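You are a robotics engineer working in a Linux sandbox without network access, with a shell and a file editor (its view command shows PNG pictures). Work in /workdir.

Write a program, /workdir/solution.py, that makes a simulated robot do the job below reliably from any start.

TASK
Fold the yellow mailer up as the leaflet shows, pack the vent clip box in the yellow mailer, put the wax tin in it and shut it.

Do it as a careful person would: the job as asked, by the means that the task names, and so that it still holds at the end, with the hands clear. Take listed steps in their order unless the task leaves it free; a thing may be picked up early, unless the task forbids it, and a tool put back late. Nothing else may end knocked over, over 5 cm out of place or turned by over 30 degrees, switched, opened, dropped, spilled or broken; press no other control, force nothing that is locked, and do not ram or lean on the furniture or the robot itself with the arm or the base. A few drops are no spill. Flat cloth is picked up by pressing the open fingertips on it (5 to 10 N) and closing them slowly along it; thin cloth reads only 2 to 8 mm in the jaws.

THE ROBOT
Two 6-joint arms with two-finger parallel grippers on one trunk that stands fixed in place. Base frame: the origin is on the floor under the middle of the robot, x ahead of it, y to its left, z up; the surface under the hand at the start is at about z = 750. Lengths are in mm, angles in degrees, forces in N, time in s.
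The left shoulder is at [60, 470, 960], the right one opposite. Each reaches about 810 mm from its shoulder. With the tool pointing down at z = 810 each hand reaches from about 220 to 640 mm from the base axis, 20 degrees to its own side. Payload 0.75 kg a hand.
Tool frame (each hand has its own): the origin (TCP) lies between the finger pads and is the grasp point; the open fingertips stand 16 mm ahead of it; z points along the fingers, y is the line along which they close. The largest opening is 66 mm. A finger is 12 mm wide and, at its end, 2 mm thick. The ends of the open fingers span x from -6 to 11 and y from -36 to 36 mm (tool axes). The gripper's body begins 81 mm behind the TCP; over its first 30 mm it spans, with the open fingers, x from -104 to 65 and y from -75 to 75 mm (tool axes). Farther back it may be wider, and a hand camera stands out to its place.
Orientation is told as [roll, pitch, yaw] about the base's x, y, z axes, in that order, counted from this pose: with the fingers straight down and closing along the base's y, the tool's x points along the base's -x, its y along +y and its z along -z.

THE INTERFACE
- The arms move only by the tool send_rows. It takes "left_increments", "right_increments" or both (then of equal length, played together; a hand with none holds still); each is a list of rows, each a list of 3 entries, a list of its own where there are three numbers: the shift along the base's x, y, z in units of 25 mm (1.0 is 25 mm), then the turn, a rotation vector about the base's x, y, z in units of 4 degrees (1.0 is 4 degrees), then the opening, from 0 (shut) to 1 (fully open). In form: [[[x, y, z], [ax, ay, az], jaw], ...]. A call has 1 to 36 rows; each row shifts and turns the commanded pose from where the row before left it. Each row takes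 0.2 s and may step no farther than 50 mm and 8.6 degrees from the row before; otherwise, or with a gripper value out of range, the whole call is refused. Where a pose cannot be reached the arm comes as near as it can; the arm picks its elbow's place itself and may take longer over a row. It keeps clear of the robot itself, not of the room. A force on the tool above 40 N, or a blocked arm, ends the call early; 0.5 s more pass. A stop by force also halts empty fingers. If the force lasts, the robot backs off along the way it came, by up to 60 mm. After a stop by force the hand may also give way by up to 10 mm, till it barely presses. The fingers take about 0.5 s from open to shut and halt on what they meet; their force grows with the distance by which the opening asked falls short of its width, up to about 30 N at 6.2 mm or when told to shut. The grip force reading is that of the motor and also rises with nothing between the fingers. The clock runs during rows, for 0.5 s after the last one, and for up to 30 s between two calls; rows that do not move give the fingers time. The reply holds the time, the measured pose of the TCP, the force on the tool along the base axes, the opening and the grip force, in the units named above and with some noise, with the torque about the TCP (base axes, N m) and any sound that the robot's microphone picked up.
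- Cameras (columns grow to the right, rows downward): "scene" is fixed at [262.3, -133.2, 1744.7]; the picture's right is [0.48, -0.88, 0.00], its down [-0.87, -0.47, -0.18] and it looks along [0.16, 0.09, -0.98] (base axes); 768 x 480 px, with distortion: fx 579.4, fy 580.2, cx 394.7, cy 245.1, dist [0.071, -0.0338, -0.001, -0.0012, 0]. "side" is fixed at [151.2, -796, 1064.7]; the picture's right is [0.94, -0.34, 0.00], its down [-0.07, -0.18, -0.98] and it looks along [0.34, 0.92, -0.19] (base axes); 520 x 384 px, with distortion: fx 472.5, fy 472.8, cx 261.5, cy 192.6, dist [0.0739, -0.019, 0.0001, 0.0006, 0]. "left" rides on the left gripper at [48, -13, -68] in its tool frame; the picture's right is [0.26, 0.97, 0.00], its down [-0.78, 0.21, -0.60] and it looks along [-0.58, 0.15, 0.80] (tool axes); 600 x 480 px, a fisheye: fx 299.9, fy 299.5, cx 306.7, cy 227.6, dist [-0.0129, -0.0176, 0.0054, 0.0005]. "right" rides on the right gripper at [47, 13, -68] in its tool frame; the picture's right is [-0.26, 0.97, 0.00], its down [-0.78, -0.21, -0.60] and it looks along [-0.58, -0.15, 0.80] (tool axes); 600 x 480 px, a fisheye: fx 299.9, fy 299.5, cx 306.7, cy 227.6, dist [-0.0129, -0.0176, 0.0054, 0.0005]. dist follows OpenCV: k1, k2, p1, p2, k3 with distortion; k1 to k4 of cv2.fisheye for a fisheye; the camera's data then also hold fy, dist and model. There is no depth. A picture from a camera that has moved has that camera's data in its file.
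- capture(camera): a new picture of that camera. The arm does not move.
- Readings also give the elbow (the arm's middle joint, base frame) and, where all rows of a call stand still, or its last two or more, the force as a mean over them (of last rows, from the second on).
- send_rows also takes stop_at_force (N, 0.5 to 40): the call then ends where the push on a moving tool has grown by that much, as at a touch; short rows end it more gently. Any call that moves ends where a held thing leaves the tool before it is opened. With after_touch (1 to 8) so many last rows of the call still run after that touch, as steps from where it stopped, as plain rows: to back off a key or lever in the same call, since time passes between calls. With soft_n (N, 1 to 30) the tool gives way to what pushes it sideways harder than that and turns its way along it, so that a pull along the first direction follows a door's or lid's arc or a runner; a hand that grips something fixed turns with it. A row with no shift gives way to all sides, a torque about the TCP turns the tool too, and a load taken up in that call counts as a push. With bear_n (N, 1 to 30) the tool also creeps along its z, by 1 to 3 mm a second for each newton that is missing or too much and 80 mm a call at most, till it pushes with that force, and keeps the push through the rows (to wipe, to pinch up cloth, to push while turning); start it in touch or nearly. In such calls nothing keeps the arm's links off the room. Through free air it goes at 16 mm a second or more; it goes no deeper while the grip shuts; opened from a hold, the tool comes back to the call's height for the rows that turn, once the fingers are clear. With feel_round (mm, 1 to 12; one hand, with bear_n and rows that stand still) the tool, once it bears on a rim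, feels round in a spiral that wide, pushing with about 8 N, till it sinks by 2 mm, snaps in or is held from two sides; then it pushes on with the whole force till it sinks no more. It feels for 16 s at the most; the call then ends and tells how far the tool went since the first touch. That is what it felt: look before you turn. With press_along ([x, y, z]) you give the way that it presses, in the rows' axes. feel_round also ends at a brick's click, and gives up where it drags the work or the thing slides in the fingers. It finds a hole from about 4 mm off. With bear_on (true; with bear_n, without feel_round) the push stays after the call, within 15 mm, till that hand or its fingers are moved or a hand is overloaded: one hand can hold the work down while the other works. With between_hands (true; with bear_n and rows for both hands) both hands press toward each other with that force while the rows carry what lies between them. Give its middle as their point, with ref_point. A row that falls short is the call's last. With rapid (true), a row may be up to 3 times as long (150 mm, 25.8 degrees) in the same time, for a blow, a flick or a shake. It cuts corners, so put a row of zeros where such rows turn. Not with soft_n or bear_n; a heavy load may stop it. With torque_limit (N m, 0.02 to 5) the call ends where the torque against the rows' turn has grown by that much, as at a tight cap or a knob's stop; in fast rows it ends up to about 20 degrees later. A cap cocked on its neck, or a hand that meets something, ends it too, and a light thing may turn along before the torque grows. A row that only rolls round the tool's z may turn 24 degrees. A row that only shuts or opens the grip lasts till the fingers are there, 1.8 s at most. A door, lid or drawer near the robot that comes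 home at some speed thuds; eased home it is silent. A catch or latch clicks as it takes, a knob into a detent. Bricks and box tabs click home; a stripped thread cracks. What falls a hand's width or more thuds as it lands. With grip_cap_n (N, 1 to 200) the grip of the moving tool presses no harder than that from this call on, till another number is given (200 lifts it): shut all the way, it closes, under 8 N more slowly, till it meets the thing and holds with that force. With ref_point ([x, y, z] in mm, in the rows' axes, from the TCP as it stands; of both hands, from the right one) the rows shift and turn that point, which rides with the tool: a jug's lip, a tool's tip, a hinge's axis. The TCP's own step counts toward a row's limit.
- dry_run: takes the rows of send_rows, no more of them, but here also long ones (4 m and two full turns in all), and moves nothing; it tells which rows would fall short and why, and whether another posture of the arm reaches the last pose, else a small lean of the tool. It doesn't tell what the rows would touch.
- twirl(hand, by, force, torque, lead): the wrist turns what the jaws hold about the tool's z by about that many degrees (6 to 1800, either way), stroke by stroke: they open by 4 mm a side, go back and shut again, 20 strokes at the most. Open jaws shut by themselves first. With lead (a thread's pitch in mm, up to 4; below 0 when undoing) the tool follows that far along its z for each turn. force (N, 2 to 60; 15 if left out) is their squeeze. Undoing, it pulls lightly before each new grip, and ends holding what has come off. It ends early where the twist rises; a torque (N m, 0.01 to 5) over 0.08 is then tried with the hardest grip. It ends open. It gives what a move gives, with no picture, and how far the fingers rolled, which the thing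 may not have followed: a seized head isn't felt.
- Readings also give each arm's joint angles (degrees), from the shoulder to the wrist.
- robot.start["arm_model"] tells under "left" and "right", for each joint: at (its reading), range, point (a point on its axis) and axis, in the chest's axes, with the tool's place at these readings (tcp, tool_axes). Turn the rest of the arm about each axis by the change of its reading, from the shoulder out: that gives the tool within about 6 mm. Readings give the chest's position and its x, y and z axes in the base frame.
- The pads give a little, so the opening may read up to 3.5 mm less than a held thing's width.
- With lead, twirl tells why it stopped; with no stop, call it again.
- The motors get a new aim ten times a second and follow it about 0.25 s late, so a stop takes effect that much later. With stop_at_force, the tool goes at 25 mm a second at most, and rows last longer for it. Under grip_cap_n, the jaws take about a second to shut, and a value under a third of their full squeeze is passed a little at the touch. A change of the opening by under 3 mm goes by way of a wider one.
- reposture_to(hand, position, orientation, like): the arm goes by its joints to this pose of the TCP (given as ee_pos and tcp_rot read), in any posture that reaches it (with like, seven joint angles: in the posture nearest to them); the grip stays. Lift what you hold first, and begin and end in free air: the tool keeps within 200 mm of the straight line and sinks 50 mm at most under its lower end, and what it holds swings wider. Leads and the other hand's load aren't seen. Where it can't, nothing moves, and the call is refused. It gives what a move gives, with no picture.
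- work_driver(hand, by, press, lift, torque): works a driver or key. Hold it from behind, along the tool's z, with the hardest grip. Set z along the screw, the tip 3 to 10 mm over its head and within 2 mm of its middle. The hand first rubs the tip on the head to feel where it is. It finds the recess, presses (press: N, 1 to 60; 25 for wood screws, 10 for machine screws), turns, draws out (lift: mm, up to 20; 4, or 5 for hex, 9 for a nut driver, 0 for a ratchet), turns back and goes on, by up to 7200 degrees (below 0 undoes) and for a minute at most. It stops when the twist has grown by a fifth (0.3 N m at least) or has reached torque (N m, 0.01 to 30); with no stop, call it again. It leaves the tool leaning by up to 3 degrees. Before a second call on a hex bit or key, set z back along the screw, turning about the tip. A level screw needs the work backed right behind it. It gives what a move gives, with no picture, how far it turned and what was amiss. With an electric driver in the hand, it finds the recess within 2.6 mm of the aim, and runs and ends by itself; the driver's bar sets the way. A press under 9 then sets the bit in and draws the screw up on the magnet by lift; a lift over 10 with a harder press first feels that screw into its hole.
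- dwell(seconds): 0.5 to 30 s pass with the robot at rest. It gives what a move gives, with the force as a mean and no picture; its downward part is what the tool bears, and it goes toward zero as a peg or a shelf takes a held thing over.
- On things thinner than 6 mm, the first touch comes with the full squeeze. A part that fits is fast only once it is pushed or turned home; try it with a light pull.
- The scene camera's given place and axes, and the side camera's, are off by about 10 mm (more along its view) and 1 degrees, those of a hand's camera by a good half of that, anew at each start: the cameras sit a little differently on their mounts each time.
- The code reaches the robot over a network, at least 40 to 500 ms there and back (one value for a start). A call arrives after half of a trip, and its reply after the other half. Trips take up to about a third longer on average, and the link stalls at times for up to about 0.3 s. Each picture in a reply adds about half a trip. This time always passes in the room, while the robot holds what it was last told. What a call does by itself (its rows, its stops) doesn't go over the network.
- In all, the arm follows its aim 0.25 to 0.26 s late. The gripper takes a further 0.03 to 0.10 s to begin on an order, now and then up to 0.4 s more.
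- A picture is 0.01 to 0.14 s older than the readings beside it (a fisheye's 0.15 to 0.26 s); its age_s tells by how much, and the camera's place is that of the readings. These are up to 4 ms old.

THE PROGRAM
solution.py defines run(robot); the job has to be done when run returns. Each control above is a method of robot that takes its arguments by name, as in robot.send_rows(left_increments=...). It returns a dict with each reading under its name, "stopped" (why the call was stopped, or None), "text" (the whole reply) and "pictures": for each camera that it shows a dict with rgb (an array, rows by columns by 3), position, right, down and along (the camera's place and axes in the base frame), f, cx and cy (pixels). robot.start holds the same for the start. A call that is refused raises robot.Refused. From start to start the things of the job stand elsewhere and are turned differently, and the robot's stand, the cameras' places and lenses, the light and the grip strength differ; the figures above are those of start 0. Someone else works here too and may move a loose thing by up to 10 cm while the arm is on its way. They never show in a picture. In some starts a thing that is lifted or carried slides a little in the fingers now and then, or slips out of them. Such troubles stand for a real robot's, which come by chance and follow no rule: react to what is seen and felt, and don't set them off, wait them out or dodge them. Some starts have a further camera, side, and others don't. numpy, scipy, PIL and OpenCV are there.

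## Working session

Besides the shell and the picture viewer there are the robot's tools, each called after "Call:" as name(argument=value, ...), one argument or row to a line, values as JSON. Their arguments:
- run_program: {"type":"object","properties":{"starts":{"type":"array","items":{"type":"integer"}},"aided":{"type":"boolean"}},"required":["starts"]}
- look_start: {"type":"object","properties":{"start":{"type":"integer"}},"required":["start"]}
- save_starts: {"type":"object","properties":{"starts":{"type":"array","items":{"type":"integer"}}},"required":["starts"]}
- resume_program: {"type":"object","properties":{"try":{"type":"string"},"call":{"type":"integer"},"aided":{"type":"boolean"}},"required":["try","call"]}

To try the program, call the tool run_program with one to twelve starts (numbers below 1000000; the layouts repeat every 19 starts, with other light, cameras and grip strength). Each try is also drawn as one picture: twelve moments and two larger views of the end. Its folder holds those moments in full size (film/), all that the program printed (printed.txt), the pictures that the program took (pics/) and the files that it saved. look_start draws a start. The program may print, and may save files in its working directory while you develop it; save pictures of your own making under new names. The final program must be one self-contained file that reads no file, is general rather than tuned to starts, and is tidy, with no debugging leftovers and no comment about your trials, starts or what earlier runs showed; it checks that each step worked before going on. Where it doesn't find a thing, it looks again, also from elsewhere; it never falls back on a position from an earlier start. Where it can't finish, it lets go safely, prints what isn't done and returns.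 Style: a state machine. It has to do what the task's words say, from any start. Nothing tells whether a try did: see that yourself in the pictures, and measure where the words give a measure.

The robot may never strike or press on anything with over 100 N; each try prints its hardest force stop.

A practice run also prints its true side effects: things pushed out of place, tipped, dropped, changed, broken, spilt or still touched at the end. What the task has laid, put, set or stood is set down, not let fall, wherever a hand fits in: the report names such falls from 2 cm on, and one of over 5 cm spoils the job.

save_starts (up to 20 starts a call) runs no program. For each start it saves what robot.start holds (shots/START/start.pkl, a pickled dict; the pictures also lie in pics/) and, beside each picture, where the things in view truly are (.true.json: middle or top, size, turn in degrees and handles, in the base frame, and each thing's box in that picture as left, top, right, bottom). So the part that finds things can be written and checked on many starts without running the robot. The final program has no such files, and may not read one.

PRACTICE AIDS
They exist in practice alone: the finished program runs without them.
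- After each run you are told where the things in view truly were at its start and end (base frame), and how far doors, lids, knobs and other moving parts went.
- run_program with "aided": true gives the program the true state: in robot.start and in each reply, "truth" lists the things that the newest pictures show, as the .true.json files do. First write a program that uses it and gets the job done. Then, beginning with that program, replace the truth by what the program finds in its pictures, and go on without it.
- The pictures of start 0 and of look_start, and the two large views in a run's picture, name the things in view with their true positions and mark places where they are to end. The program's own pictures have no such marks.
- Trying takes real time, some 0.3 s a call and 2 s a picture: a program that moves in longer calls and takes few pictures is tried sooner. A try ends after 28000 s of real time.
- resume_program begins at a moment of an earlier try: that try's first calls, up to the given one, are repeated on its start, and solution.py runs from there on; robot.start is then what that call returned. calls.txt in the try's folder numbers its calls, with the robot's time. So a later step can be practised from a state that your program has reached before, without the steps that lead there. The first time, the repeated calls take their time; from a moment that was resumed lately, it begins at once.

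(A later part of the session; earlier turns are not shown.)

```bash
cd /workdir; cat src/fold.py src/job0.py src/model.py; cat d6.py; cat exp16.py
```

```text
NO_PUSH = (0, 0, 0)


def crease_force(angle, rest, length, r):
    """The force (N) that holds a crease of this length at this angle, r mm from it."""
    return min(angle - rest, 0.5 * angle) * length * 0.022 / r


class Folding(Job):
    def path(self, arm):
        return Path(arm, self.frame)

    def press(self, arm, local, force):
        self.body.send(self.path(arm).to(local, push=(0, 0, -force), speed=5).wait(1))

    def raise_front(self):
        body, L, R, path = self.body, self.left, self.right, self.path
        v, hold = -35, pressing(12, -25, 2, 36, 10)
        body.move(path(L).to(lifted(hold, 60), gap=50).to(lifted(hold, 12)),
                  path(R).to(hooking((-109, v, 70), 12, 8), gap=FULL_GAP).to(hooking((-109, v, 20), 12, 8)), within=1.5)
        self.press(L, hold, 14)
        body.move(path(R).to(hooking((-109, v, 3), 12, 8), speed=6).to(hooking((-107, v, -8), 13, 8), speed=4))
        lift = path(R).to(hooking((-100, v, -7), 15, 8), speed=2).wait(1)
        lift.to(hooking((-97, v, 2), 17, 8), speed=3).to(hooking((-93, v, 12), 20, 10), speed=3)
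        for angle, back, out in ((30, 25, 12), (45, 30, 14), (60, 28, 15), (80, 24, 15)):
            lift.to(hooking(on_front(angle, 47, v), back, out), speed=5,
                    push=crease_force(angle, 0, 180, 55) * np.array((sin(angle), 0, cos(angle))))
        body.send(lift.wait(2))
        self.see('front up', 'right', a=R, y=33)
        body.move(path(R).to(hooking((-100, v, 30), 25, 15), push=NO_PUSH, speed=8))

    def crease_back(self):
        body, L, R, path = self.body, self.left, self.right, self.path
        v, hold = -40, pressing(85, -35, 2, 38, 40)
        body.move(path(L).by((0, 0, 25), push=NO_PUSH, speed=8).to(lifted(hold, 25), gap=20).to(lifted(hold, 10)),
                  path(R).to(hooking((-100, v, 18), 22, 12), speed=10), within=1.5)
        self.press(L, hold, 16)

        def tilting(angle):
            share = min(1, angle / 30)
            point = np.array((-86, v, 18)) * (1 - share) + share * np.array((-71, v, 33))
            return hooking(apply(about((HALF_DEPTH, 0, 0), Y, angle), point), 30 - angle / 4, 12 + angle / 8)

        lift = path(R)
        for angle in range(0, 76, 5):
            lift.to(tilting(angle), push=np.array((sin(angle + 20), 0, cos(angle + 20))) * (1 + angle / 40), speed=8)
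        body.send(lift.wait(25))
        self.see('tilted', 'right', 'side', a=R, y=33)
        body.send(path(R).through([tilting(angle) for angle in (65, 55, 45)], push=NO_PUSH, speed=10).by((-15, 0, 45)))
        body.move(path(R).to(hooking((-60, -90, 170), 15, 15)), path(L).by((0, 0, 30), push=NO_PUSH, speed=6))

    def lay_floor(self, tilt):
        body, L, path = self.body, self.left, self.path
        hold = pressing(0, -162, 2, 36, 0)

        def riding(angle):
            return pose(None, (76 - 76 * cos(angle), 0, 76 * sin(angle))) @ hold

        body.move(path(L).by((30, -60, 60)).to(lifted(riding(tilt), 60), gap=62).to(riding(tilt + 10)))
        body.send(path(L).through([riding(angle) for angle in np.linspace(tilt + 5, 5, 8)], speed=8))
        self.press(L, hold, 20)

    def overfold_front(self):
        body, R, path = self.body, self.right, self.path
        v = 30
        body.move(path(R).to(hooking((-108, v, 80), 20, 10)).to(hooking((-105, v, 18), 20, 10), speed=12))
        push = path(R)
        for angle, r, back in ((30, 48, 25), (45, 46, 30), (60, 47, 28), (80, 50, 24), (100, 50, 20), (120, 50, 18), (130, 50, 18), (140, 50, 18)):
            push.to(hooking(on_front(angle, r, v), back, 10), speed=6,
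                    push=crease_force(angle, 30, 180, 52) * np.array((sin(angle), 0, cos(angle))))
        body.send(push.wait(2))
        self.see('f140', 'right.', a=R, y=33)
        self.body.robot.dwell(seconds=7)
        body.move(path(R).through([hooking(on_front(angle, 50, v), 18, 10) for angle in (120, 100, 80, 70)], push=NO_PUSH, speed=12).by((0, 0, 50)))

    def overfold_back(self):
        body, R, path = self.body, self.right, self.path
        entry = poking(on_back(self.angles['back'], 148, -58, 28), 70, 5, -40)
        outside = pose(None, (0, -85, 0)) @ entry
        body.move(path(R).to(pose(None, (-90, -20, 70)) @ outside, gap=0).to(outside).to(entry, speed=15))
        self.see('entry', 'right', a=R)
        push = path(R)
        for angle, r, v, tilt, toward, roll in ((45, 146, -58, 70, 8, -40), (55, 140, -58, 68, 20, -38), (70, 110, -58, 62, 36, -35), (88, 70, -58, 52, 42, -30), (105, 54, -55, 42, 40, -22),
                                                (120, 52, -55, 35, 35, -10), (130, 52, -55, 32, 32, -5), (140, 52, -55, 30, 30, 0)):
            push.to(poking(on_back(angle, r, v, 3), tilt, toward, roll), speed=6,
                    push=crease_force(angle, 40, 180, r) * np.array((-sin(angle), 0, cos(angle))))
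            if angle in(70,105): body.send(push); self.see('b%d'%angle,'right','side',a=R); push=path(R)
        body.send(push.wait(2))
        self.see('b140', 'right', 'side', a=R)
        self.body.robot.dwell(seconds=7)
        back = path(R)
        for angle, tilt, toward in ((120, 35, 35), (100, 45, 40), (85, 50, 42), (72, 55, 42)):
            back.to(poking(on_back(angle, 52, -60, 3), tilt, toward, -20), push=NO_PUSH, speed=12)
        body.move(back.by((10, -100, 20)))

    def hold_flap(self, arm):
        hold = pressing(0, -162, 2, 36, 0)
        self.body.move(self.path(arm).to(lifted(pose(None, (0, -30, 0)) @ hold, 60), gap=62).to(lifted(hold, 12)))
        self.press(arm, hold, 18)

    def fold_ear(self, arm, wall):
        body, path = self.body, self.path
        ear, way, rest = 'right %s ear' % wall, (-1 if wall == 'front' else 1), self.angles[wall]

        def at(angle, e=32, off=2.5, flex=0):
            angles = {wall: rest + flex, ear: angle}
            return poking(behind(ear, angles, way * (HALF_DEPTH + 18), -EAR_HINGE - e, off), 52, 0), inward(ear, angles)

        body.move(path(arm).to(lifted(at(0, 70, 22)[0], 10), gap=0, speed=20).to(at(0, 30, 22)[0], speed=12))
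        push = path(arm)
        for angle in (0, 20, 40, 60, 80, 100, 115, 130, 142):
            force = crease_force(angle, 0, 53, 32)
            place, normal = at(angle, flex=8 * min(1, angle / 60))
            push.to(place, push=force * normal, speed=6)
        body.send(push.wait(2))
        self.see(wall + ' ear', arm.hand, a=arm)
        body.robot.dwell(seconds=7)
        body.move(path(arm).through([at(angle, flex=4)[0] for angle in (120, 100, 80)], push=NO_PUSH, speed=10).by((0, -55, 8)))


class Job:
    def __init__(self, robot):
        self.body = Body(robot)
        self.left, self.right = self.body.arms['left'], self.body.arms['right']

    def park(self, *arms):
        self.body.move(*(Path(arm).to(pose(DOWN, (290, 340 * arm.side, 1050)), gap=FULL_GAP) for arm in arms))

    def survey(self):
        body = self.body
        self.park(self.left, self.right)
        picture = body.picture('scene')
        place, score = search_blank(picture, camera_pose(picture))
        scene, edges = fit_blank(picture, inverse(flat_pose(*place)) @ camera_pose(picture))
        print('blank', place, score, len(edges[0]))
        views, mounts = [], {}
        for arm in (self.left, self.right):
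            s = arm.side
            shots = []
            for (u, v, z), along, cam in (((20, 70, 150), (0, -0.2, -1), (-1, 0, 0)),
                                          ((30, 60, 90), (0.3, -0.7, -1), (-1, 0, 0)),
                                          ((-10, 40, 80), (0.1, -0.5, -1), (-0.3, 1, 0)),
                                          ((-20, 90, 80), (0.1, 0.1, -1), (-0.5, 1, 0)),
                                          ((0, 70, 90), (0.6, -0.3, -1), (-1, 0.3, 0))):
                at = apply(flat_pose(*place), (u, s * v, z))
                body.move(Path(arm).to(pose(facing(np.multiply(along, (1, s, 1)), np.multiply(cam, (1, s, 1))), at)).wait(1))
                shots.append((body.picture(arm.hand), arm.width, arm.q))
            mounts[arm.hand], share = fit_fingers([shot[:2] for shot in shots], NOMINAL_MOUNT[arm.hand])
            print('fingers', share, mounts[arm.hand][:3, 3])
            for picture, _, q in shots:
                seen, edges = fit_blank(picture, inverse(flat_pose(*place)) @ tool_pose(arm.hand, q) @ mounts[arm.hand])
                if edges:
                    views.append((arm.hand, q, seen))
            body.move(Path(arm).to(pose(DOWN, (320, 260 * s, 950))))
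        self.frame, parts, errors = solve_calibration(views, mounts, place)
        print(np.abs(errors).max(0), self.frame[:3, 3], to_rotvec(self.frame[:3, :3]))
        for hand, (bias, mount) in parts.items():
            body.arms[hand].bias, body.arms[hand].mount = bias, mount
            print(hand, bias, mount[:3, 3])
        self.scene = self.frame @ scene


# ---------------------------------------------------------------- the mailer as hinged panels

HALF_DEPTH, HALF_WIDTH, WALL = 46.5, 93.2, 59.2
EAR_HINGE, WING_HINGE = 90.0, 82.0
LID_HINGE, TUCK_HINGE = HALF_DEPTH + WALL, 195.4
TOP_HINGE, INNER_HINGE = 152.3, 159.1


def mirrored(half):
    """A whole outline from its left half."""
    return list(half) + [(u, -v) for u, v in reversed(half)]


def make_panels():
    """For each panel: its parent, a point of its crease, the crease's axis and the outline, all in the flat blank."""
    panels = {
        'floor': (None, (0, 0), Z, mirrored([(-HALF_DEPTH, HALF_WIDTH), (HALF_DEPTH, HALF_WIDTH)])),
        'front': ('floor', (-HALF_DEPTH, 0), Y,
                  mirrored([(-95, 2), (-100, 8.8), (-105.1, 10), (-105.1, EAR_HINGE), (-HALF_DEPTH, EAR_HINGE)])),
        'back': ('floor', (HALF_DEPTH, 0), -Y, mirrored([(HALF_DEPTH, EAR_HINGE), (LID_HINGE, EAR_HINGE)])),
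        'lid': ('back', (LID_HINGE, 0), -Y, mirrored([(LID_HINGE, WING_HINGE), (TUCK_HINGE, WING_HINGE)])),
        'tuck': ('lid', (TUCK_HINGE, 0), -Y,
                 mirrored([(TUCK_HINGE, 76.7), (234, 76.7), (242, 74.6), (247.4, 69), (249.4, 61)]))}
    ear = [(50.5, EAR_HINGE), (50.5, 128.7), (54, 132), (87.7, 132), (103, 107.5), (103.5, EAR_HINGE)]
    for hand, s in SIDE.items():
        for name, parent, crease, outline in (
                ('front ear', 'front', EAR_HINGE, [(-u, v) for u, v in ear]),
                ('back ear', 'back', EAR_HINGE, ear),
                ('outer', 'floor', HALF_WIDTH,
                 [(-47.7, HALF_WIDTH), (-47.7, TOP_HINGE), (47.7, TOP_HINGE), (47.7, HALF_WIDTH)]),
                ('top', hand + ' outer', TOP_HINGE,
                 [(-44, TOP_HINGE), (-43.7, INNER_HINGE), (43.7, INNER_HINGE), (44, TOP_HINGE)]),
                ('inner', hand + ' top', INNER_HINGE,
                 [(-43.7, INNER_HINGE), (-41, 216.2), (41, 216.2), (43.7, INNER_HINGE)]),
                ('wing', 'lid', WING_HINGE, [(109.4, WING_HINGE), (112.3, 93.6), (118.9, 105.1), (134, 121.5),
                                             (146.8, 132), (171.7, 132), (188.9, WING_HINGE)])):
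            panels[hand + ' ' + name] = (parent, (0, s * crease), s * X, [(u, s * v) for u, v in outline])
    return {name: (parent, np.r_[point, CARD / 2], axis, np.array(outline, float))
            for name, (parent, point, axis, outline) in panels.items()}


PANELS = make_panels()
CREASES = [name for name in PANELS if name != 'floor']


def panel_poses(angles):
    """For each panel, the motion from its place in the flat blank to its place at these crease angles."""
    poses = {'floor': np.eye(4)}
    for name in CREASES:
        parent, point, axis, _ = PANELS[name]
        poses[name] = poses[parent] @ about(point, axis, angles.get(name, 0.0))
    return poses
exec(open('geom.py').read())
F=flat_pose(347,0,0); ims=[]; N={'right':np.array([35,30,120,80,35,-100.])}
A={'front':74,'back':71,'left front ear':86,'left back ear':86,'right front ear':86,'right back ear':86}
P=for_side(1,tip_at(on_front(74,30,-35,0),turn(Y,-16)@leaning(18,0),-Y))
def roller(a,b,tilt,back,gap,s=42,u=-12,off=2.5):
    ang={'right outer':a,'right top':b,'right inner':b}
    p=behind('right inner',ang,u,-INNER_HINGE-s,off); sh=slanted(back,tilt)
    T=tip_at(p,sh,-X); 
    return tip_at(p,sh,-X,gap/2+.7),ang
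Ft=F@about((46.5,0,0),Y,30)
ims.append(check('tipped',Ft,A,{'right':(inverse(Ft)@F@tip_at((-16,-204,9),slanted(-5,48),-X),0),'left':(P,3)},N,n=4))
for a,b,tilt,back,gap in((20,4,48,-5,0),(35,8,48,-5,0),(52,14,46,-5,10),(70,24,40,-5,35),(88,35,32,-3,54),(90,45,24,0,54),(90,60,14,7,46),(90,75,6,13,31),(90,90,0,15,9)):
    T,ang=roller(a,b,tilt,back,gap)
    print('   tips',apply(T,[(3.5,gap/2,16),(3.5,-gap/2,16)]).round().tolist())
    ims.append(check('%d %d'%(a,b),F,{**A,**ang},{'right':(T,gap)},N,n=4))
    o=[x for x in clear('right',F@T,gap,flat_pose(2000,0,0),{},('left',F@P,3),25) if 'other' in x[2]]
    if o: print('     ',fmt(o))
def main(lab,body,L,R):
    job=lab.job; lab.sync('start','right')
    body.move(job.path(R).by((-30,-60,0)).to(poking((-60,-180,50),55,0)))
    job.fold_ear(R,'front'); lab.sync('rfe','right','side')
    job.fold_ear(R,'back'); lab.sync('rbe','right','side')
    job.hold_flap(R)
    body.move(job.path(L).by((0,-20,50),push=NO_PUSH,speed=10))
    job.fold_ear(L,'front'); lab.sync('lfe','left')
    job.fold_ear(L,'back'); lab.sync('lbe','left','scene'); lab.save('ears')
```

```bash
cd /workdir; cat src/dev_head.py build.py last.sh geom.py; cat exp17.py; ls runs
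```

```text
# ---------------------------------------------------------------- dev helpers
import pickle, base64, zlib, time, sys, types
_m=types.ModuleType('sol'); sys.modules['sol']=_m
def _reg():
    for n,c in list(globals().items()):
        if isinstance(c,type) and c.__module__ in('<run_path>','__main__','sol'): c.__module__='sol'; setattr(_m,n,c)
_logf=open('log.txt','w')
_print=print
def print(*a,**k): _print(*a,**k,file=_logf,flush=True)
np.set_printoptions(precision=1, suppress=True, linewidth=170)
TNAME={'front wall':'front','back wall':'back','lid':'lid','tuck flap':'tuck'}
for _h in HANDS: TNAME.update({_h+' '+a:_h+' '+b for a,b in(('front ear','front ear'),('back ear','back ear'),('outer wall','outer'),('wall top','top'),('inner wall','inner'),('lid wing','wing'))})
SHORT={n:(''.join(w[0] for w in n.split()).upper() if n not in('lid','tuck') else n.upper()) for n in CREASES}
PIVOT={'front':(-46.5,0),'back':(46.5,0),'lid':(105.7,0),'tuck':(195.4,0)}
for _h,_s in SIDE.items(): PIVOT.update({_h+' '+a:(u,_s*v) for a,u,v in(('front ear',-76.6,90),('back ear',76.7,90),('outer',0,93.2),('top',0,152.3),('inner',0,159.1),('wing',148.9,82))})
def truth_state(truth,fresh,full=False):
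    ang={TNAME[n[14:]]:t['now'] for n,t in truth.items() if n[14:] in TNAME and n.startswith('yellow')}
    m=truth['yellow mailer']; fr={TNAME[n[14:]]:t for n,t in fresh.items() if n[14:] in TNAME and n.startswith('yellow')}
    free=[k for k in CREASES if k not in fr]
    x0=np.r_[m['centre'][0],m['centre'][1],m['yaw']+90.,0,0,0,[ang.get(k,0) for k in free]]
    def un(x): return flat_pose(*x[:3])@nudge(np.r_[0,0,x[3],x[4],x[5],0]),{**ang,**dict(zip(free,x[6:]))}
    def res(x):
        F,A=un(x); P=panel_poses(A); o=[apply(F@P[PANELS[k][0]],np.r_[PIVOT[k],1.5])-t['pivot'] for k,t in fr.items()]
        if 'yellow mailer' in fresh: o+=[apply(F,(0,0,1.5))-m['centre'],[x[2]-x0[2]]]
        return np.concatenate(o+[(x-x0)*np.r_[.01,.01,.01,.1,.1,.1,np.full(len(free),.01)]])
    x=least_squares(res,x0,loss='soft_l1').x
    if np.abs(x-x0).max()>120: x0[6:]=np.where([k in('front','back') for k in free],80,x0[6:]); x=least_squares(res,x0,loss='soft_l1').x
    return (x[:6] if full else x[:3]),un(x)[1]
class Spy:
    def __init__(self, robot, calls=0, truth=None):
        self.r=robot; self.start=robot.start; self.Refused=robot.Refused; self.calls=calls; self.truth=truth or {}; self.log=[]; self.note(robot.start); self.shots=[]; self.body=None; self.t=0; self.label=''
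    def note(self,r):
        self.last=r
        if 'time' in r: self.t=r['time']; self.fresh={}
        for t in r.get('truth') or []: self.truth[t['name']]=t; self.fresh[t['name']]=t
    def send_rows(self,**k):
        r=self.r.send_rows(**k); self.calls+=1; self.note(r)
        self.log.append((self.calls,k,{a:b for a,b in r.items() if a not in('pictures','text')}))
        known=('time','left_','right_','chest','left joints','right joints','stops so far')
        for l in r['text'].split('\n'):
            if not l.startswith(known): print('   !',self.calls,l[:260])
        return r
    def capture(self,camera):
        r=self.r.capture(camera=camera); self.calls+=1; self.note(r)
        if self.body:
            p=dict(r['pictures'][camera]); p['rgb']=cv2.imencode('.png',p['rgb'])[1]
            self.shots.append(dict(call=self.calls,t=self.t,camera=camera,pic=p,label=self.label,truth=dict(self.truth),fresh=self.fresh,arms={h:(a.tool,a.width,a.mount) for h,a in self.body.arms.items()},scene=getattr(self.job,'scene',None),off=getattr(self.job,'off',None)))
        return r
    def dwell(self,**k):
        r=self.r.dwell(**k); self.calls+=1; self.note(r); return r
    def dry_run(self,**k):
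        r=self.r.dry_run(**k); self.calls+=1; return r
    def angles(self):
        if 'yellow mailer' not in self.truth: return ''
        x,ang=truth_state(self.truth,self.fresh,True); x=x if np.abs(x[3:]).max()>1.5 else x[:3]; fr={TNAME.get(n[14:]) for n in self.fresh}
        return 'M%s '%x+' '.join('%s%s %.0f'%(SHORT[n],'' if n in fr else '?',ang[n]) for n in CREASES if abs(ang.get(n,0))>=2.5)
def dump_state(spy,name,obj):
    _reg(); body=obj.body; r=body.robot; body.robot=None
    pickle.dump((spy.calls,obj,spy.truth),open('state_%s.pkl'%name,'wb')); body.robot=r
    print('== state',name,'call',spy.calls)
def load_state(robot,blob):
    _reg(); calls,obj,truth=pickle.loads(zlib.decompress(base64.b64decode(blob)))
    spy=Spy(robot,calls,truth); obj.body.robot=spy
    return spy,obj
class Lab:
    def __init__(s,robot):
        if BLOB: s.spy,s.job=load_state(robot,BLOB)
        else:
            s.spy=Spy(robot); s.job=Job(s.spy); s.job.survey(); s.job.body.picture('scene')
            x,_=truth_state(s.spy.truth,s.spy.fresh); s.job.off=s.job.frame@inverse(flat_pose(*x)); print('off',s.job.frame[:3,3]-flat_pose(*x)[:3,3],to_rotvec(s.job.off[:3,:3])); s.save('cal')
        s.body=s.job.body; s.L,s.R=s.job.left,s.job.right; s.pics=[]; s.spy.body=s.body; s.spy.job=s.job; s.paths=[]
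        s.job.__class__=Folding; Folding.see=staticmethod(s.see)
        send=Body.send
        def logged(self,*paths,free=False):
            n=max(len(p.steps) for p in paths)
            rec=dict(call=s.spy.calls+1,label=s.spy.label,free=free,frame=s.job.frame,angles=dict(getattr(s.job,'angles',{})),q={h:a.q for h,a in self.arms.items()},steps={h:[(a.aim,a.gap)]*n for h,a in self.arms.items()},moving=[p.arm.hand for p in paths])
            for p in paths: p.wait(n-len(p.steps)); rec['steps'][p.arm.hand]=[x[:2] for x in p.steps]
            s.paths.append(rec); send(self,*paths,free=free)
        Body.send=logged
    def save(s,name): dump_state(s.spy,name,s.job)
    def tip(s,p,along,cam,y=0):
        return s.job.frame@pose(facing(along,cam),p)@pose(None,(-FINGER_X,-y,-TIP))
    def where(s,a,y=0): return apply(inverse(s.job.frame)@a.tool,(FINGER_X,y,TIP))
    def see(s,label,*cams,a=None,y=0):
        s.spy.label=label
        for c in cams:
            p=s.body.picture(c.rstrip('.'))
            if not c.endswith('.'):
                im=p['rgb'].copy(); im=im[:,84:684].copy() if c=='scene' else im; cv2.putText(im,label,(8,22),0,.8,(255,0,0),2); s.pics.append(im)
        print('%-10s t%.0f'%(label,s.spy.t),'%s F%s w%.0f'%(s.where(a,y),a.force.round().astype(int),a.width) if a else '',s.spy.angles())
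    def sync(s,label,*cams,**k):
        s.see(label,*(cams or('scene.',)),**k)
        x,s.job.angles=truth_state(s.spy.truth,s.spy.fresh); s.job.frame=s.job.off@flat_pose(*x); return x
    def done(s,cols=4,h=320):
        ims=[cv2.resize(i,(int(h*1.25),h),interpolation=cv2.INTER_AREA) for i in s.pics]
        if ims:
            while len(ims)%cols and len(ims)>cols: ims.append(ims[0]*0)
            cv2.imwrite('sheet.png',np.vstack([np.hstack(ims[i:i+cols]) for i in range(0,len(ims),cols)])[...,::-1])
        pickle.dump(s.spy.log,open('moves.pkl','wb')); pickle.dump(s.paths,open('paths.pkl','wb')); pickle.dump(s.spy.shots,open('shots.pkl','wb'))
def run(robot):
    lab=Lab(robot)
    try: main(lab,lab.body,lab.L,lab.R)
    except Trouble as e: print('TROUBLE',e); lab.see('trouble',*[c for c in('side','scene','left','right') if c in lab.body.cameras])
    finally: lab.done()
import sys,base64,zlib,pickle,glob
# build.py main.py [run state]
parts=['geo','kin','calib','model','moves','motion']+[p for p in('job0','fold') if glob.glob(f'src/{p}.py')]+['dev_head']
src=''.join(open(f'src/{p}.py').read() for p in parts)
blob=None
if len(sys.argv)>2:
    run=sorted(glob.glob(f'runs/{sys.argv[2]}*'))[0]
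    raw=open(f'{run}/state_{sys.argv[3]}.pkl','rb').read()
    blob=base64.b64encode(zlib.compress(raw)).decode()
    import pickletools
    print(run,'call',next(a for o,a,_ in pickletools.genops(raw) if o.name.startswith('BININT')))
open('solution.py','w').write(src+f'\nBLOB={blob!r}\n'+open(sys.argv[1]).read())
#!/bin/bash
# last.sh [n]: logs of the newest n run folders
for r in $(ls -d /workdir/runs/* | tail -${1:-1}); do echo "## $r"; cat $r/log.txt; done
cp $r/sheet.png /workdir/pics/a.png 2>/dev/null
[ -z "$1" ] && cd /workdir && python3 post.py $(basename $r)
true
# offline clearance checker
exec(open('/workdir/dev.py').read())
for _p in ('calib','model','moves'): exec(open(f'/workdir/src/{_p}.py').read())
from scipy.spatial import ConvexHull
def boxpts(x,y,z): return np.array([(a,b,c) for a in x for b in y for c in z],float)
def gripper_parts(hand,gap):
    s=SIDE[hand]; P={}
    for sd,n in((1,'f+'),(-1,'f-')):
        P[n]=np.r_[finger_section(gap,sd,0),finger_section(gap,sd,70)]
        b=finger_section(gap,sd,70); c=b.copy(); c[:,2]=-81; P[n+'b']=np.r_[b,c]
    P['rail']=np.r_[boxpts((-22,22),(-75,75),(-81,-102)),boxpts((-38,38),(-25,25),(-81,-102))]; P['motor']=boxpts((-26,26),(-28,28),(-100,-150))
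    P['cube']=boxpts((42,65),(-13*s-11,-13*s+11),(-65,-92))
    P['d405']=boxpts((-104,-58),(-22,22),(-85,-128))
    P['mount']=boxpts((-70,0),(-14,14),(-105,-140))
    P['wrist']=boxpts((-25,25),(-25,25),(-150,-225))
    return P
_H={}
def hulls(hand,gap):
    k=(hand,round(gap))
    if k not in _H: _H[k]={n:(p,np.unique(ConvexHull(p).equations.round(5),axis=0),surf(p)) for n,p in gripper_parts(hand,gap).items()}
    return _H[k]
def surf(p):
    h=ConvexHull(p); o=[p]
    for a,b,c in h.simplices:
        for i,j in((a,b),(b,c),(a,c)):
            n=int(np.linalg.norm(p[i]-p[j])/6)+2; o.append(np.linspace(p[i],p[j],n))
    return np.unique(np.concatenate(o).round(2),axis=0)
def _samples(poly):
    lo,hi=poly.min(0),poly.max(0)
    g=np.array([(a,b) for a in np.arange(lo[0],hi[0],2.0) for b in np.arange(lo[1],hi[1],2.0) if cv2.pointPolygonTest(poly.astype(np.float32),(float(a),float(b)),False)>=0])
    e=np.concatenate([np.linspace(a,b,int(np.linalg.norm(b-a))+2) for a,b in zip(poly,np.roll(poly,-1,0))])
    g=np.r_[g,e]; return np.c_[g,np.full(len(g),1.5)]
SAMP={n:_samples(v[3]) for n,v in PANELS.items()}
def sdist(eq,pts): return (pts@eq[:,:3].T+eq[:,3]).max(1)
def clear(hand,T,gap,frame,angles,other=None,near=12):
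    """list of (distance, part, thing)"""
    out=[]; H=hulls(hand,gap); PP=panel_poses(angles); Ti=inverse(T)
    for n,S in SAMP.items():
        q=apply(Ti@frame@PP[n],S)
        for k,(p,eq,_) in H.items():
            m=((q>p.min(0)-near-2)&(q<p.max(0)+near+2)).all(1)
            if m.any():
                d=sdist(eq,q[m]); i=d.argmin(); out.append((d[i]-1.5,k,n+str(S[m][i,:2].round().astype(int))))
    for k,(p,eq,sf) in H.items():
        w=apply(T,sf)
        out.append((np.maximum(w[:,2]-750,250-w[:,0]).min(),k,'table'))
        out.append((np.maximum(np.maximum(w[:,2]-838,w[:,0]-174),772-w[:,2]).min(),k,'stand'))
        if other:
            oh,oT,og=other; q=apply(inverse(oT),w)
            for k2,(p2,eq2,_) in hulls(oh,og).items(): out.append((sdist(eq2,q).min(),k,'other '+k2))
    return sorted(o for o in out if o[0]<near)
def fmt(o,n=4): return '; '.join('%s-%s %.0f'%(k,t,d) for d,k,t in o[:n])
HOME={'left':np.array([60.5,16,66,0,98,60.]),'right':np.array([60.5,16,66,0,98,60.])}
LIM=np.array([(-175,175),(-104,70),(2,178),(-175,175),(-105,126),(-175,175)])
def joints(hand,T,near=None):
    q=solve_joints(hand,T,HOME[hand] if near is None else near)
    err=np.linalg.norm(tool_pose(hand,q)[:3,3]-T[:3,3])
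    bad=' !!' if err>1 or (q<LIM[:,0]+2).any() or (q>LIM[:,1]-2).any() else ''
    return q,'q'+str(q.round().astype(int))+bad
def tipT(frame,p,along,cam,y=0): return frame@pose(facing(along,cam),p)@pose(None,(-FINGER_X,-y,-TIP))
def draw(frame,angles,grips,S=1.5,label=''):
    ims=[]
    for ax,(o1,o2),(w,h) in ((((0,-1,0),(-1,0,0)),(260,220),(520,400)),(((0,-1,0),(0,0,-1)),(260,290),(520,320)),(((1,0,0),(0,0,-1)),(220,290),(440,320))):
        im=np.full((int(400*S*.75),int(w*S*.75),3),255,np.uint8); A=np.array(ax,float).T
        f=lambda p:(((p-frame[:3,3])@A+(o1,o2))*S*.75).astype(np.int32)
        for b in (boxpts((250,640),(-300,300),(720,750)),boxpts((0,174),(-300,300),(772,838))):
            cv2.polylines(im,[cv2.convexHull(f(b))],True,(150,150,150),1)
        PP=panel_poses(angles)
        for n,v in PANELS.items(): cv2.polylines(im,[f(apply(frame@PP[n],np.c_[v[3],np.full(len(v[3]),1.5)]))],True,(200,150,0),2,cv2.LINE_AA)
        for hand,T,gap in grips:
            for k,p in gripper_parts(hand,gap).items(): cv2.polylines(im,[cv2.convexHull(f(apply(T,p)))],True,(255,0,0) if hand=='right' else (0,0,255),1,cv2.LINE_AA)
        cv2.putText(im,label,(5,15),0,.5,(0,0,0),1); ims.append(im)
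    return np.hstack(ims)
def load_shots(run):
    S=pickle.load(open(sorted(glob.glob(f'/workdir/runs/{run}*'))[0]+'/shots.pkl','rb'))
    for s in S: s['pic']['rgb']=cv2.imdecode(s['pic']['rgb'],1)
    return S
def shot_camera(s):
    c=s['camera']
    return s['scene'] if c=='scene' else camera_pose(s['pic']) if c=='side' else s['arms'][c][0]@s['arms'][c][2]

def check(label,frame,angles,grips,near=None,n=4,lim=12):
    """grips: {hand:(local pose, gap)}"""
    near=near if near is not None else {}
    W={h:(frame@T,g) for h,(T,g) in grips.items()}
    for k,(h,(T,g)) in enumerate(W.items()):
        o=[(oh,)+W[oh] for oh in W if oh!=h]
        near[h],txt=joints(h,T,near.get(h))
        print('%-9s %s %s | %s'%(label,h[0],txt,fmt(clear(h,T,g,frame,angles,o[0] if o and k==0 else None,lim),n)))
    return draw(frame,angles,[(h,T,g) for h,(T,g) in W.items()],label=label)
def main(lab,body,L,R):
    job=lab.job; path=job.path; lab.sync('start','left')
    body.move(path(L).by((0,-20,90),gap=66).to(hooking((-85,-40,100),15,15)).to(hooking((-80,-40,45),15,15)))
    def push(a,t=0):
        body.send(path(L).to(hooking(on_front(a,48,-40),15,15),speed=4).wait(3))
        if t: lab.spy.dwell(seconds=t)
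        lab.see('at %d'%a,'left.',a=L,y=-33)
        body.move(path(L).to(hooking((-70,-40,45),15,15),speed=6)); lab.see('free','left.')
    push(86); push(95); push(102,8)
    # open it to 40 and fold again
    body.move(path(L).by((0,0,40)).by((35,0,0)).by((0,0,-35),speed=8))
    body.send(path(L).through([hooking(on_front(a,48,-40,-4),15,15) for a in(80,65,50,40)],speed=5).wait(2)); lab.see('opened','left',a=L,y=-33)
    body.move(path(L).by((10,0,40))); lab.see('free','left.')
    body.move(path(L).to(hooking((-106,-40,70),18,15)).to(hooking((-104,-40,22),18,15),speed=8))
    body.send(path(L).through([hooking(on_front(a,47,-40),22,15) for a in(40,55,70)],speed=5)); push(95); push(100,8)
002_start0
003_start13
003_start14
004_start0
004_start14
005_start13
005_start14
006_start14
007_start14
008_start14
009_start14
010_start14
011_start14
012_start14
013_start14
014_start14
015_start14
016_start14
017_start14
018_start14
019_start14
020_start14
021_start14
022_start14
023_start14
024_start14
025_start14
026_start14
027_start14
028_start14
```

```bash
cd /workdir; cat src/geo.py src/kin.py src/calib.py; cat post.py
```

```text
import math
import re

import cv2
import numpy as np
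from scipy.optimize import least_squares
from scipy.spatial.transform import Rotation as Rot

HANDS = ('left', 'right')
SIDE = {'left': 1.0, 'right': -1.0}
X, Y, Z = np.eye(3)
DOWN = np.diag([-1.0, 1.0, -1.0])
TIP = 16.0


def unit(v):
    v = np.asarray(v, float)
    return v / np.linalg.norm(v)


def turn(axis, degrees):
    """Rotation matrix about a unit axis."""
    return cv2.Rodrigues(np.asarray(axis, float) * math.radians(degrees))[0]


def from_rotvec(degrees):
    return cv2.Rodrigues(np.radians(np.asarray(degrees, float)))[0]


def to_rotvec(matrix):
    return Rot.from_matrix(matrix).as_rotvec(degrees=True)


def pose(rotation=None, position=(0, 0, 0)):
    t = np.eye(4)
    if rotation is not None:
        t[:3, :3] = rotation
    t[:3, 3] = position
    return t


def inverse(t):
    return pose(t[:3, :3].T, -t[:3, :3].T @ t[:3, 3])


def apply(t, points):
    return np.asarray(points, float) @ t[:3, :3].T + t[:3, 3]


def about(point, axis, degrees):
    """The motion that turns about the line through point along axis."""
    r = turn(axis, degrees)
    point = np.asarray(point, float)
    return pose(r, point - r @ point)


def from_rpy(rpy):
    return Rot.from_euler('xyz', rpy, degrees=True).as_matrix() @ DOWN


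def to_rpy(rotation):
    return Rot.from_matrix(rotation @ DOWN).as_euler('xyz', degrees=True)


def reading_pose(reply, hand):
    return pose(from_rpy(reply[hand + '_tcp_rot']), reply[hand + '_ee_pos'])


class Lens:
    """Maps between rays in a camera's frame (right, down, along) and pixels."""

    def __init__(self, picture):
        self.f = np.array([picture['f'], picture.get('fy', picture['f'])], float)
        self.c = np.array([picture['cx'], picture['cy']], float)
        self.fisheye = picture.get('model') == 'fisheye'
        self.dist = np.array(picture.get('dist', np.zeros(5)), float)

    def project(self, points):
        p = np.asarray(points, float)
        k = self.dist
        if self.fisheye:
            r = np.maximum(np.hypot(p[..., 0], p[..., 1]), 1e-9)
            th = np.arctan2(r, p[..., 2])
            t2 = np.minimum(th * th, 2.4)
            scale = th * (1 + t2 * (k[0] + t2 * (k[1] + t2 * (k[2] + t2 * k[3])))) / r
            return p[..., :2] * scale[..., None] * self.f + self.c
        z = np.maximum(p[..., 2], 1e-3)
        x, y = p[..., 0] / z, p[..., 1] / z
        r2 = np.minimum(x * x + y * y, 1.5)
        g = 1 + r2 * (k[0] + r2 * (k[1] + r2 * k[4]))
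        xd = x * g + 2 * k[2] * x * y + k[3] * (r2 + 2 * x * x)
        yd = y * g + k[2] * (r2 + 2 * y * y) + 2 * k[3] * x * y
        return np.stack([xd, yd], -1) * self.f + self.c

    def rays(self, pixels):
        d = (np.asarray(pixels, float) - self.c) / self.f
        k = self.dist
        if self.fisheye:
            rd = np.maximum(np.linalg.norm(d, axis=-1), 1e-9)
            th = rd.copy()
            for _ in range(8):
                t2 = th * th
                th = rd / (1 + t2 * (k[0] + t2 * (k[1] + t2 * (k[2] + t2 * k[3]))))
            return np.concatenate([d * (np.sin(th) / rd)[..., None], np.cos(th)[..., None]], -1)
        p = np.concatenate([d, np.ones(d.shape[:-1] + (1,))], -1)
        for _ in range(8):
            p[..., :2] += d - (self.project(p) - self.c) / self.f
        return p / np.linalg.norm(p, axis=-1, keepdims=True)


def camera_pose(picture):
    axes = np.array([picture['right'], picture['down'], picture['along']], float).T
    u, _, vt = np.linalg.svd(axes)
    return pose(u @ vt, picture['position'])


def arm_frames(hand, q):
    """Points and axes of the six joints, and the tool's pose, at joint angles q (degrees)."""
    s = SIDE[hand]
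    axes = [-s * Z, Y, Y, Z, Y, Z]
    links = [(60, s * 470, 960), (0, 0, 0), (60, 0, 300), (0, 0, 300), (0, 0, 0), (0, 0, 0)]
    axes[3], axes[5] = -s * Z, -s * Z
    t = np.eye(4)
    points, directions = [], []
    for link, axis, angle in zip(links, axes, q):
        t = t @ pose(turn(axis, angle), link)
        points.append(t[:3, 3])
        directions.append(t[:3, :3] @ axis)
    return np.array(points), np.array(directions), t @ pose(None, (0, 0, 199.7))


def tool_pose(hand, q):
    return arm_frames(hand, q)[2]


def solve_joints(hand, target, near):
    """Joint angles that put the tool at target; the wrist is kept nearest to the angles near."""
    s = SIDE[hand]
    w = target[:3, 3] - 199.7 * target[:3, 2] - (60, s * 470, 960)
    upper, fore, crook = math.hypot(60, 300), 300.0, math.atan2(60, 300)
    span = min(np.linalg.norm(w), upper + fore - 0.01)
    bend = math.acos(np.clip((span ** 2 - upper ** 2 - fore ** 2) / (2 * upper * fore), -1, 1))
    lean = math.atan2(math.hypot(w[0], w[1]), w[2])
    lean -= math.atan2(fore * math.sin(bend), upper + fore * math.cos(bend))
    q = np.degrees([-s * math.atan2(w[1], w[0]), lean - crook, bend + crook])
    r = (turn(Z, -s * q[0]) @ turn(Y, q[1] + q[2])).T @ target[:3, :3]
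    wrists = []
    for flip in (1, -1):
        pitch = math.atan2(flip * math.hypot(r[0, 2], r[1, 2]), r[2, 2])
        roll = math.atan2(flip * r[1, 2], flip * r[0, 2])
        spin = math.atan2(flip * r[2, 1], -flip * r[2, 0])
        wrist = np.degrees([-s * roll, pitch, -s * spin])
        wrists.append(near[3:] + (wrist - near[3:] + 180) % 360 - 180)
    return np.r_[q, min(wrists, key=lambda a: np.abs(a - near[3:]).sum())]


def jacobian(hand, q):
    """Shift of the TCP (mm) and turn of the tool (degrees) for one degree of each joint."""
    points, axes, tool = arm_frames(hand, q)
    return np.r_[np.cross(axes, tool[:3, 3] - points).T * math.pi / 180, axes.T]


def weight_torques(hand, q):
    """Rough torques (N m) with which the motors bear the arm's own weight."""
    p, axes, tool = arm_frames(hand, q)
    masses = [(0.8, 1, p[1] + 0.68 * (p[2] - p[1])), (0.32, 2, p[2] + 0.35 * (p[3] - p[2])),
              (0.41, 3, p[2] + 0.84 * (p[3] - p[2])), (0.115, 4, p[3] + 45 * tool[:3, 2]),
              (0.75, 5, p[3] + 100 * tool[:3, 2] - 10 * tool[:3, 0])]
    torques = np.zeros(6)
    for mass, link, centre in masses:
        arms = centre - p[:link + 1]
        torques[:link + 1] += (axes[:link + 1, 0] * arms[:, 1] - axes[:link + 1, 1] * arms[:, 0]) * mass * 0.00981
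    return torques


def facing(along, camera_side):
    """Tool axes: fingers point along `along`, the hand camera sits toward `camera_side`."""
    z = unit(along)
    x = unit(np.asarray(camera_side, float) - z * np.dot(camera_side, z))
    return np.array([x, np.cross(z, x), z]).T


def between(a, b, t):
    """The pose a share t of the way from a to b."""
    rotation = from_rotvec(to_rotvec(b[:3, :3] @ a[:3, :3].T) * t) @ a[:3, :3]
    return pose(rotation, a[:3, 3] + (b[:3, 3] - a[:3, 3]) * t)


# ---------------------------------------------------------------- the flat blank and the fingers in pictures

TABLE = 750.0
CARD = 3.0
NOMINAL_MOUNT = {hand: pose(np.array([[0.2588 * s, -0.7765, -0.5745], [0.9659, 0.2081 * s, 0.1539 * s],
                                      [0, -0.5948, 0.8039]]), (47.3, -12.5 * s, -68.4))
                 for hand, s in SIDE.items()}
# Half of the blank's outline (u away from the robot, v to the left), from the middle of its floor.
HALF_OUTLINE = np.array([
    (-95, 0), (-96.5, 5.5), (-100, 8.8), (-105.1, 10), (-105.1, 90), (-103, 91), (-103, 107.5), (-87.7, 132),
    (-54, 132), (-50.5, 128.7), (-47.7, 132), (-47.7, 152.4), (-44, 152.4), (-41, 216.2), (41, 216.2),
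    (44, 152.4), (47.7, 152.4), (47.7, 132), (50.5, 128.7), (54, 132), (87.7, 132), (103, 107.5), (104, 90),
    (109.4, 82), (112.3, 93.6), (118.9, 105.1), (134, 121.5), (146.8, 132), (171.7, 132), (188.9, 82), (195.4, 82),
    (195.4, 76.7), (234, 76.7), (242, 74.6), (247.4, 69), (249.4, 61), (249.4, 0)])


def nudge(x):
    """A small motion from a shift (mm) and a rotation vector (degrees)."""
    return pose(from_rotvec(x[3:6]), x[:3])


def flat_pose(x, y, yaw):
    """The mailer's frame: on the table under the middle of its floor."""
    return pose(turn(Z, yaw), (x, y, TABLE))


def outline_samples():
    """Points on the blank's upper outline, with their outward directions."""
    points, normals = [], []
    for a, b in zip(HALF_OUTLINE[:-1], HALF_OUTLINE[1:]):
        length = np.linalg.norm(b - a)
        if length >= 12:
            d = (b - a) / length
            for t in np.linspace(3, length - 3, max(2, int(length / 4))):
                for s in (1, -1):
                    points.append((a[0] + d[0] * t, s * (a[1] + d[1] * t), CARD))
                    normals.append((-d[1], s * d[0], 0))
    return np.array(points), np.array(normals)


def yellow_mask(rgb):
    rgb = cv2.GaussianBlur(rgb.astype(np.float32), (0, 0), 0.8)
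    r, g, b = rgb[..., 0], rgb[..., 1], rgb[..., 2]
    return ((np.minimum(r, g) - b) > 0.38 * (np.maximum(r, g) + 10)) & (r > 0.9 * g) & (g > 0.6 * r)


def top_view(picture, camera, image, box, height, cell):
    """An image laid onto a level plane; rows run along the base's x, columns along its y."""
    xs, ys = np.arange(box[0], box[1], cell), np.arange(box[2], box[3], cell)
    grid = np.stack(list(np.meshgrid(xs, ys, indexing='ij')) + [np.full((len(xs), len(ys)), height)], -1)
    pixels = Lens(picture).project(apply(inverse(camera), grid)).astype(np.float32)
    return cv2.remap(image, pixels[..., 0], pixels[..., 1], cv2.INTER_LINEAR)


def search_blank(picture, camera):
    """The flat blank's rough place (x, y, yaw) and how well it matches (0 to 1)."""
    cell, box = 4.0, (-50, 800, -600, 600)
    seen = top_view(picture, camera, yellow_mask(picture['rgb']).astype(np.float32), box, TABLE + CARD, cell)
    outline = np.r_[HALF_OUTLINE, HALF_OUTLINE[::-1] * (1, -1)]
    best = (-1.0, None)
    for yaw in range(-60, 61, 2):
        shape = np.zeros((150, 150), np.float32)
        corners = (outline @ turn(Z, yaw)[:2, :2].T / cell + 75)[:, ::-1]
        cv2.fillPoly(shape, [np.round(corners * 8).astype(np.int32)], 1.0, shift=3)
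        rim = cv2.dilate(shape, np.ones((9, 9), np.uint8)) - shape
        _, score, _, at = cv2.minMaxLoc(cv2.matchTemplate(seen, (shape - rim) / shape.sum(), cv2.TM_CCORR))
        if score > best[0]:
            best = (score, np.array([box[0] + (at[1] + 75) * cell, box[2] + (at[0] + 75) * cell, yaw]))
    return best[1], best[0]


def edge_normals(lens, to_camera, points, tangents, outwards):
    """Pixels of edge points and the edges' normals there, pointing outward."""
    p = lens.project(apply(to_camera, points))
    t = lens.project(apply(to_camera, points + 0.5 * tangents)) - p
    o = lens.project(apply(to_camera, points + 0.5 * outwards)) - p
    n = np.stack([t[:, 1], -t[:, 0]], 1) / np.maximum(np.linalg.norm(t, axis=1, keepdims=True), 1e-9)
    return p, n * np.where((n * o).sum(1) < 0, -1.0, 1.0)[:, None]


def profiles(image, p, n, reach):
    """The image along each normal, in half pixels, from reach + 5 pixels inside to as far outside."""
    at = (p[:, None] + n[:, None] * np.arange(-reach - 5, reach + 5.01, 0.5)[None, :, None]).astype(np.float32)
    return cv2.remap(image, at[..., 0], at[..., 1], cv2.INTER_LINEAR)


def strongest_step(drop, allowed, reach, least):
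    """Where along each profile the allowed drop is greatest (pixels), and whether it is a clear one."""
    rows = np.arange(len(drop))
    k = np.clip((drop * allowed).argmax(1), 1, drop.shape[1] - 2)
    a, b, c = drop[rows, k - 1], drop[rows, k], drop[rows, k + 1]
    good = (b > least) & allowed[rows, k] & (b >= a) & (b >= c)
    return k / 2 - reach + 0.25 * (a - c) / np.minimum(a - 2 * b + c, -1e-3), good


def edge_errors(lens, to_camera, points, pixels, normals):
    return ((lens.project(apply(to_camera, points)) - pixels) * normals).sum(1)


def fit_blank(picture, camera):
    """Refine a camera's pose in the flat blank's frame. Gives it with the edge points that fit."""
    lens = Lens(picture)
    points, outwards = outline_samples()
    rgb = cv2.GaussianBlur(picture['rgb'].astype(np.float32), (0, 0), 0.7)
    chroma, value = rgb[..., 1] - rgb[..., 2], rgb.max(2)
    edges = None
    for reach in (30, 20, 12, 6, 3, 3):
        p, n = edge_normals(lens, inverse(camera), points, np.cross(outwards, Z), outwards)
        c, v = profiles(chroma, p, n, reach), profiles(value, p, n, reach)
        purity = c / (v + 10)
        allowed = (purity[:, 4:-16] > 0.4) & (purity[:, 18:-2] < 0.33) & (v[:, 20:] > 60)
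        offset, good = strongest_step(c[:, 8:-12] - c[:, 12:-8], allowed, reach, 10)
        if good.sum() < 30:
            return camera, None
        edges = (points[good], (p + n * offset[:, None])[good], n[good])
        damping = 0.15 if reach > 6 else 0.02
        fit = least_squares(lambda x: np.r_[edge_errors(lens, inverse(camera @ nudge(x)), *edges), x * damping],
                            np.zeros(6), loss='soft_l1' if reach > 6 else 'cauchy', f_scale=max(0.5, reach / 8))
        camera = camera @ nudge(fit.x)
    close = np.abs(edge_errors(lens, inverse(camera), *edges)) < 1.0
    return camera, tuple(part[close] for part in edges) if close.sum() >= 60 else None


FINGER_X = 3.5      # the middle of a fingertip along the tool's x


def finger_section(gap, side, back):
    """The four corners of a finger, so many mm back from its tip."""
    x0, x1 = FINGER_X - 4.95 - 0.344 * back, FINGER_X + 4.95 + 0.21 * back
    y0, y1 = gap / 2 - 0.13 + 0.091 * back, gap / 2 + 1.46 + 0.407 * back
    return np.array([(x, side * y, TIP - back) for x, y in ((x0, y0), (x1, y0), (x1, y1), (x0, y1))])


def finger_outline(gap, eye):
    """Points, tangents and outward directions on both fingers' outlines as seen from eye."""
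    samples = []
    for side in (1, -1):
        corners = np.r_[finger_section(gap, side, 0), finger_section(gap, side, 32)]
        for i, j in [(k, (k + 1) % 4) for k in range(4)] + [(k, k + 4) for k in range(4)]:
            a, b = corners[i], corners[j]
            beside = (corners - eye) @ unit(np.cross(a - eye, b - eye))
            length = np.linalg.norm(b - a)
            if length > 5 and (beside.min() > -1e-3 or beside.max() < 1e-3):
                for t in np.linspace(1.5 / length, 1 - 1.5 / length, 8 if length < 15 else 14):
                    point = a + (b - a) * t
                    samples.append((point, (b - a) / length, unit(point - corners.mean(0))))
    return [np.array(part) for part in zip(*samples)]


def fit_fingers(shots, mount):
    """A hand camera's pose on its hand, from the open fingers in its (picture, gap) shots."""
    lens = Lens(shots[0][0])
    values = [cv2.GaussianBlur(p['rgb'][..., :2].astype(np.float32).mean(2), (0, 0), 0.7) for p, _ in shots]
    x = np.zeros(6)
    for reach in (30, 30, 20, 12, 6, 3, 3):
        found = []
        for value, (_, gap) in zip(values, shots):
            camera = mount @ nudge(x)
            points, tangents, outwards = finger_outline(gap, camera[:3, 3])
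            p, n = edge_normals(lens, inverse(camera), points, tangents, outwards)
            v = profiles(value, p, n, reach)
            allowed = (v[:, :-20] < 62) & (v[:, 2:-18] < 62)
            offset, good = strongest_step(v[:, 12:-8] - v[:, 8:-12], allowed, reach, 12)
            found.append((points[good], (p + n * offset[:, None])[good], n[good]))
        edges = [np.concatenate(part) for part in zip(*found)]
        weights = np.array([0.1, 0.1, 0.1, 3, 3, 3])
        x = least_squares(lambda x: np.r_[edge_errors(lens, inverse(mount @ nudge(x)), *edges), x * weights], x,
                          loss='soft_l1' if reach > 6 else 'cauchy', f_scale=max(0.5, reach / 10)).x
    close = np.abs(edge_errors(lens, inverse(mount @ nudge(x)), *edges)) < 1.0
    return mount @ nudge(x), close.sum() / (len(shots) * len(points))


def solve_calibration(views, mounts, place):
    """Joint offsets, hand camera mounts and the blank's place from views of (hand, joints, camera in blank)."""
    def unpack(x):
        parts = {}
        for k, hand in enumerate(HANDS):
            own = x[3 + 12 * k:15 + 12 * k]
            parts[hand] = (own[:6], about((0, 0, TIP), unit(own[9:] + 1e-9), np.linalg.norm(own[9:]))
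                           @ pose(None, own[6:9]) @ mounts[hand])
        return flat_pose(*x[:3]), parts

    def errors(x):
        frame, parts = unpack(x)
        out = []
        for hand, q, seen in views:
            bias, mount = parts[hand]
            read, true = tool_pose(hand, q + bias), frame @ seen @ inverse(mount)
            out.append(np.r_[(true[:3, 3] - read[:3, 3]) / 1.0, to_rotvec(true[:3, :3] @ read[:3, :3].T) / 0.3])
        return np.array(out)

    spread = np.r_[50, 50, 10, np.tile([0.8, 0.7, 1.0, 2, 2, 2, 0.2, 0.2, 0.2, 0.5, 0.5, 0.5], 2)]
    first = np.r_[place, np.zeros(24)]
    x = least_squares(lambda x: np.r_[errors(x).ravel(), (x - first) / spread], first, loss='soft_l1', f_scale=2).x
    return unpack(x) + (errors(x),)
# post.py [run]: clearances along the recorded paths
import sys,os
exec(open('/workdir/geom.py').read())
run=sorted(glob.glob(f'/workdir/runs/{sys.argv[1]}*'))[0] if len(sys.argv)>1 else max(glob.glob('/workdir/runs/*'),key=os.path.getmtime)
for rec in pickle.load(open(run+'/paths.pkl','rb')):
    for h in rec['moving']:
        st=rec['steps'][h]; oh=[x for x in HANDS if x!=h][0]; worst={}; q=rec['q'][h]; q5=999; bad=''
        for k,(T,g) in enumerate(st):
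            q,txt=joints(h,T,q); q5=min(q5,abs(q[4]))
            if '!!' in txt: bad=txt
            if k%2 and k<len(st)-1 or k and np.allclose(T,st[k-1][0]): continue
            oT,og=rec['steps'][oh][k]
            for d,p,t in clear(h,T,g,rec['frame'],rec['angles'],(oh,oT,og) if np.linalg.norm(oT[:3,3]-T[:3,3])<300 else None,5):
                card=not t.startswith(('table','stand','other'))
                if not rec['free'] and (card or p in('f+','f-') and t=='table'): continue
                if card and p in('f+','f-') and k<2: continue
                key=(p,t.split('[')[0])
                if d<worst.get(key,(99,))[0]: worst[key]=(d,k)
        o=['%s-%s %.0f@%d/%d'%(*a,d,k,len(st)) for a,(d,k) in sorted(worst.items(),key=lambda x:x[1])[:3]]
        if o or bad or q5<12: print('  ~%d %s %s:'%(rec['call'],rec['label'],h[0]),'; '.join(o),bad,'q5=%.0f'%q5 if q5<12 else '')
```

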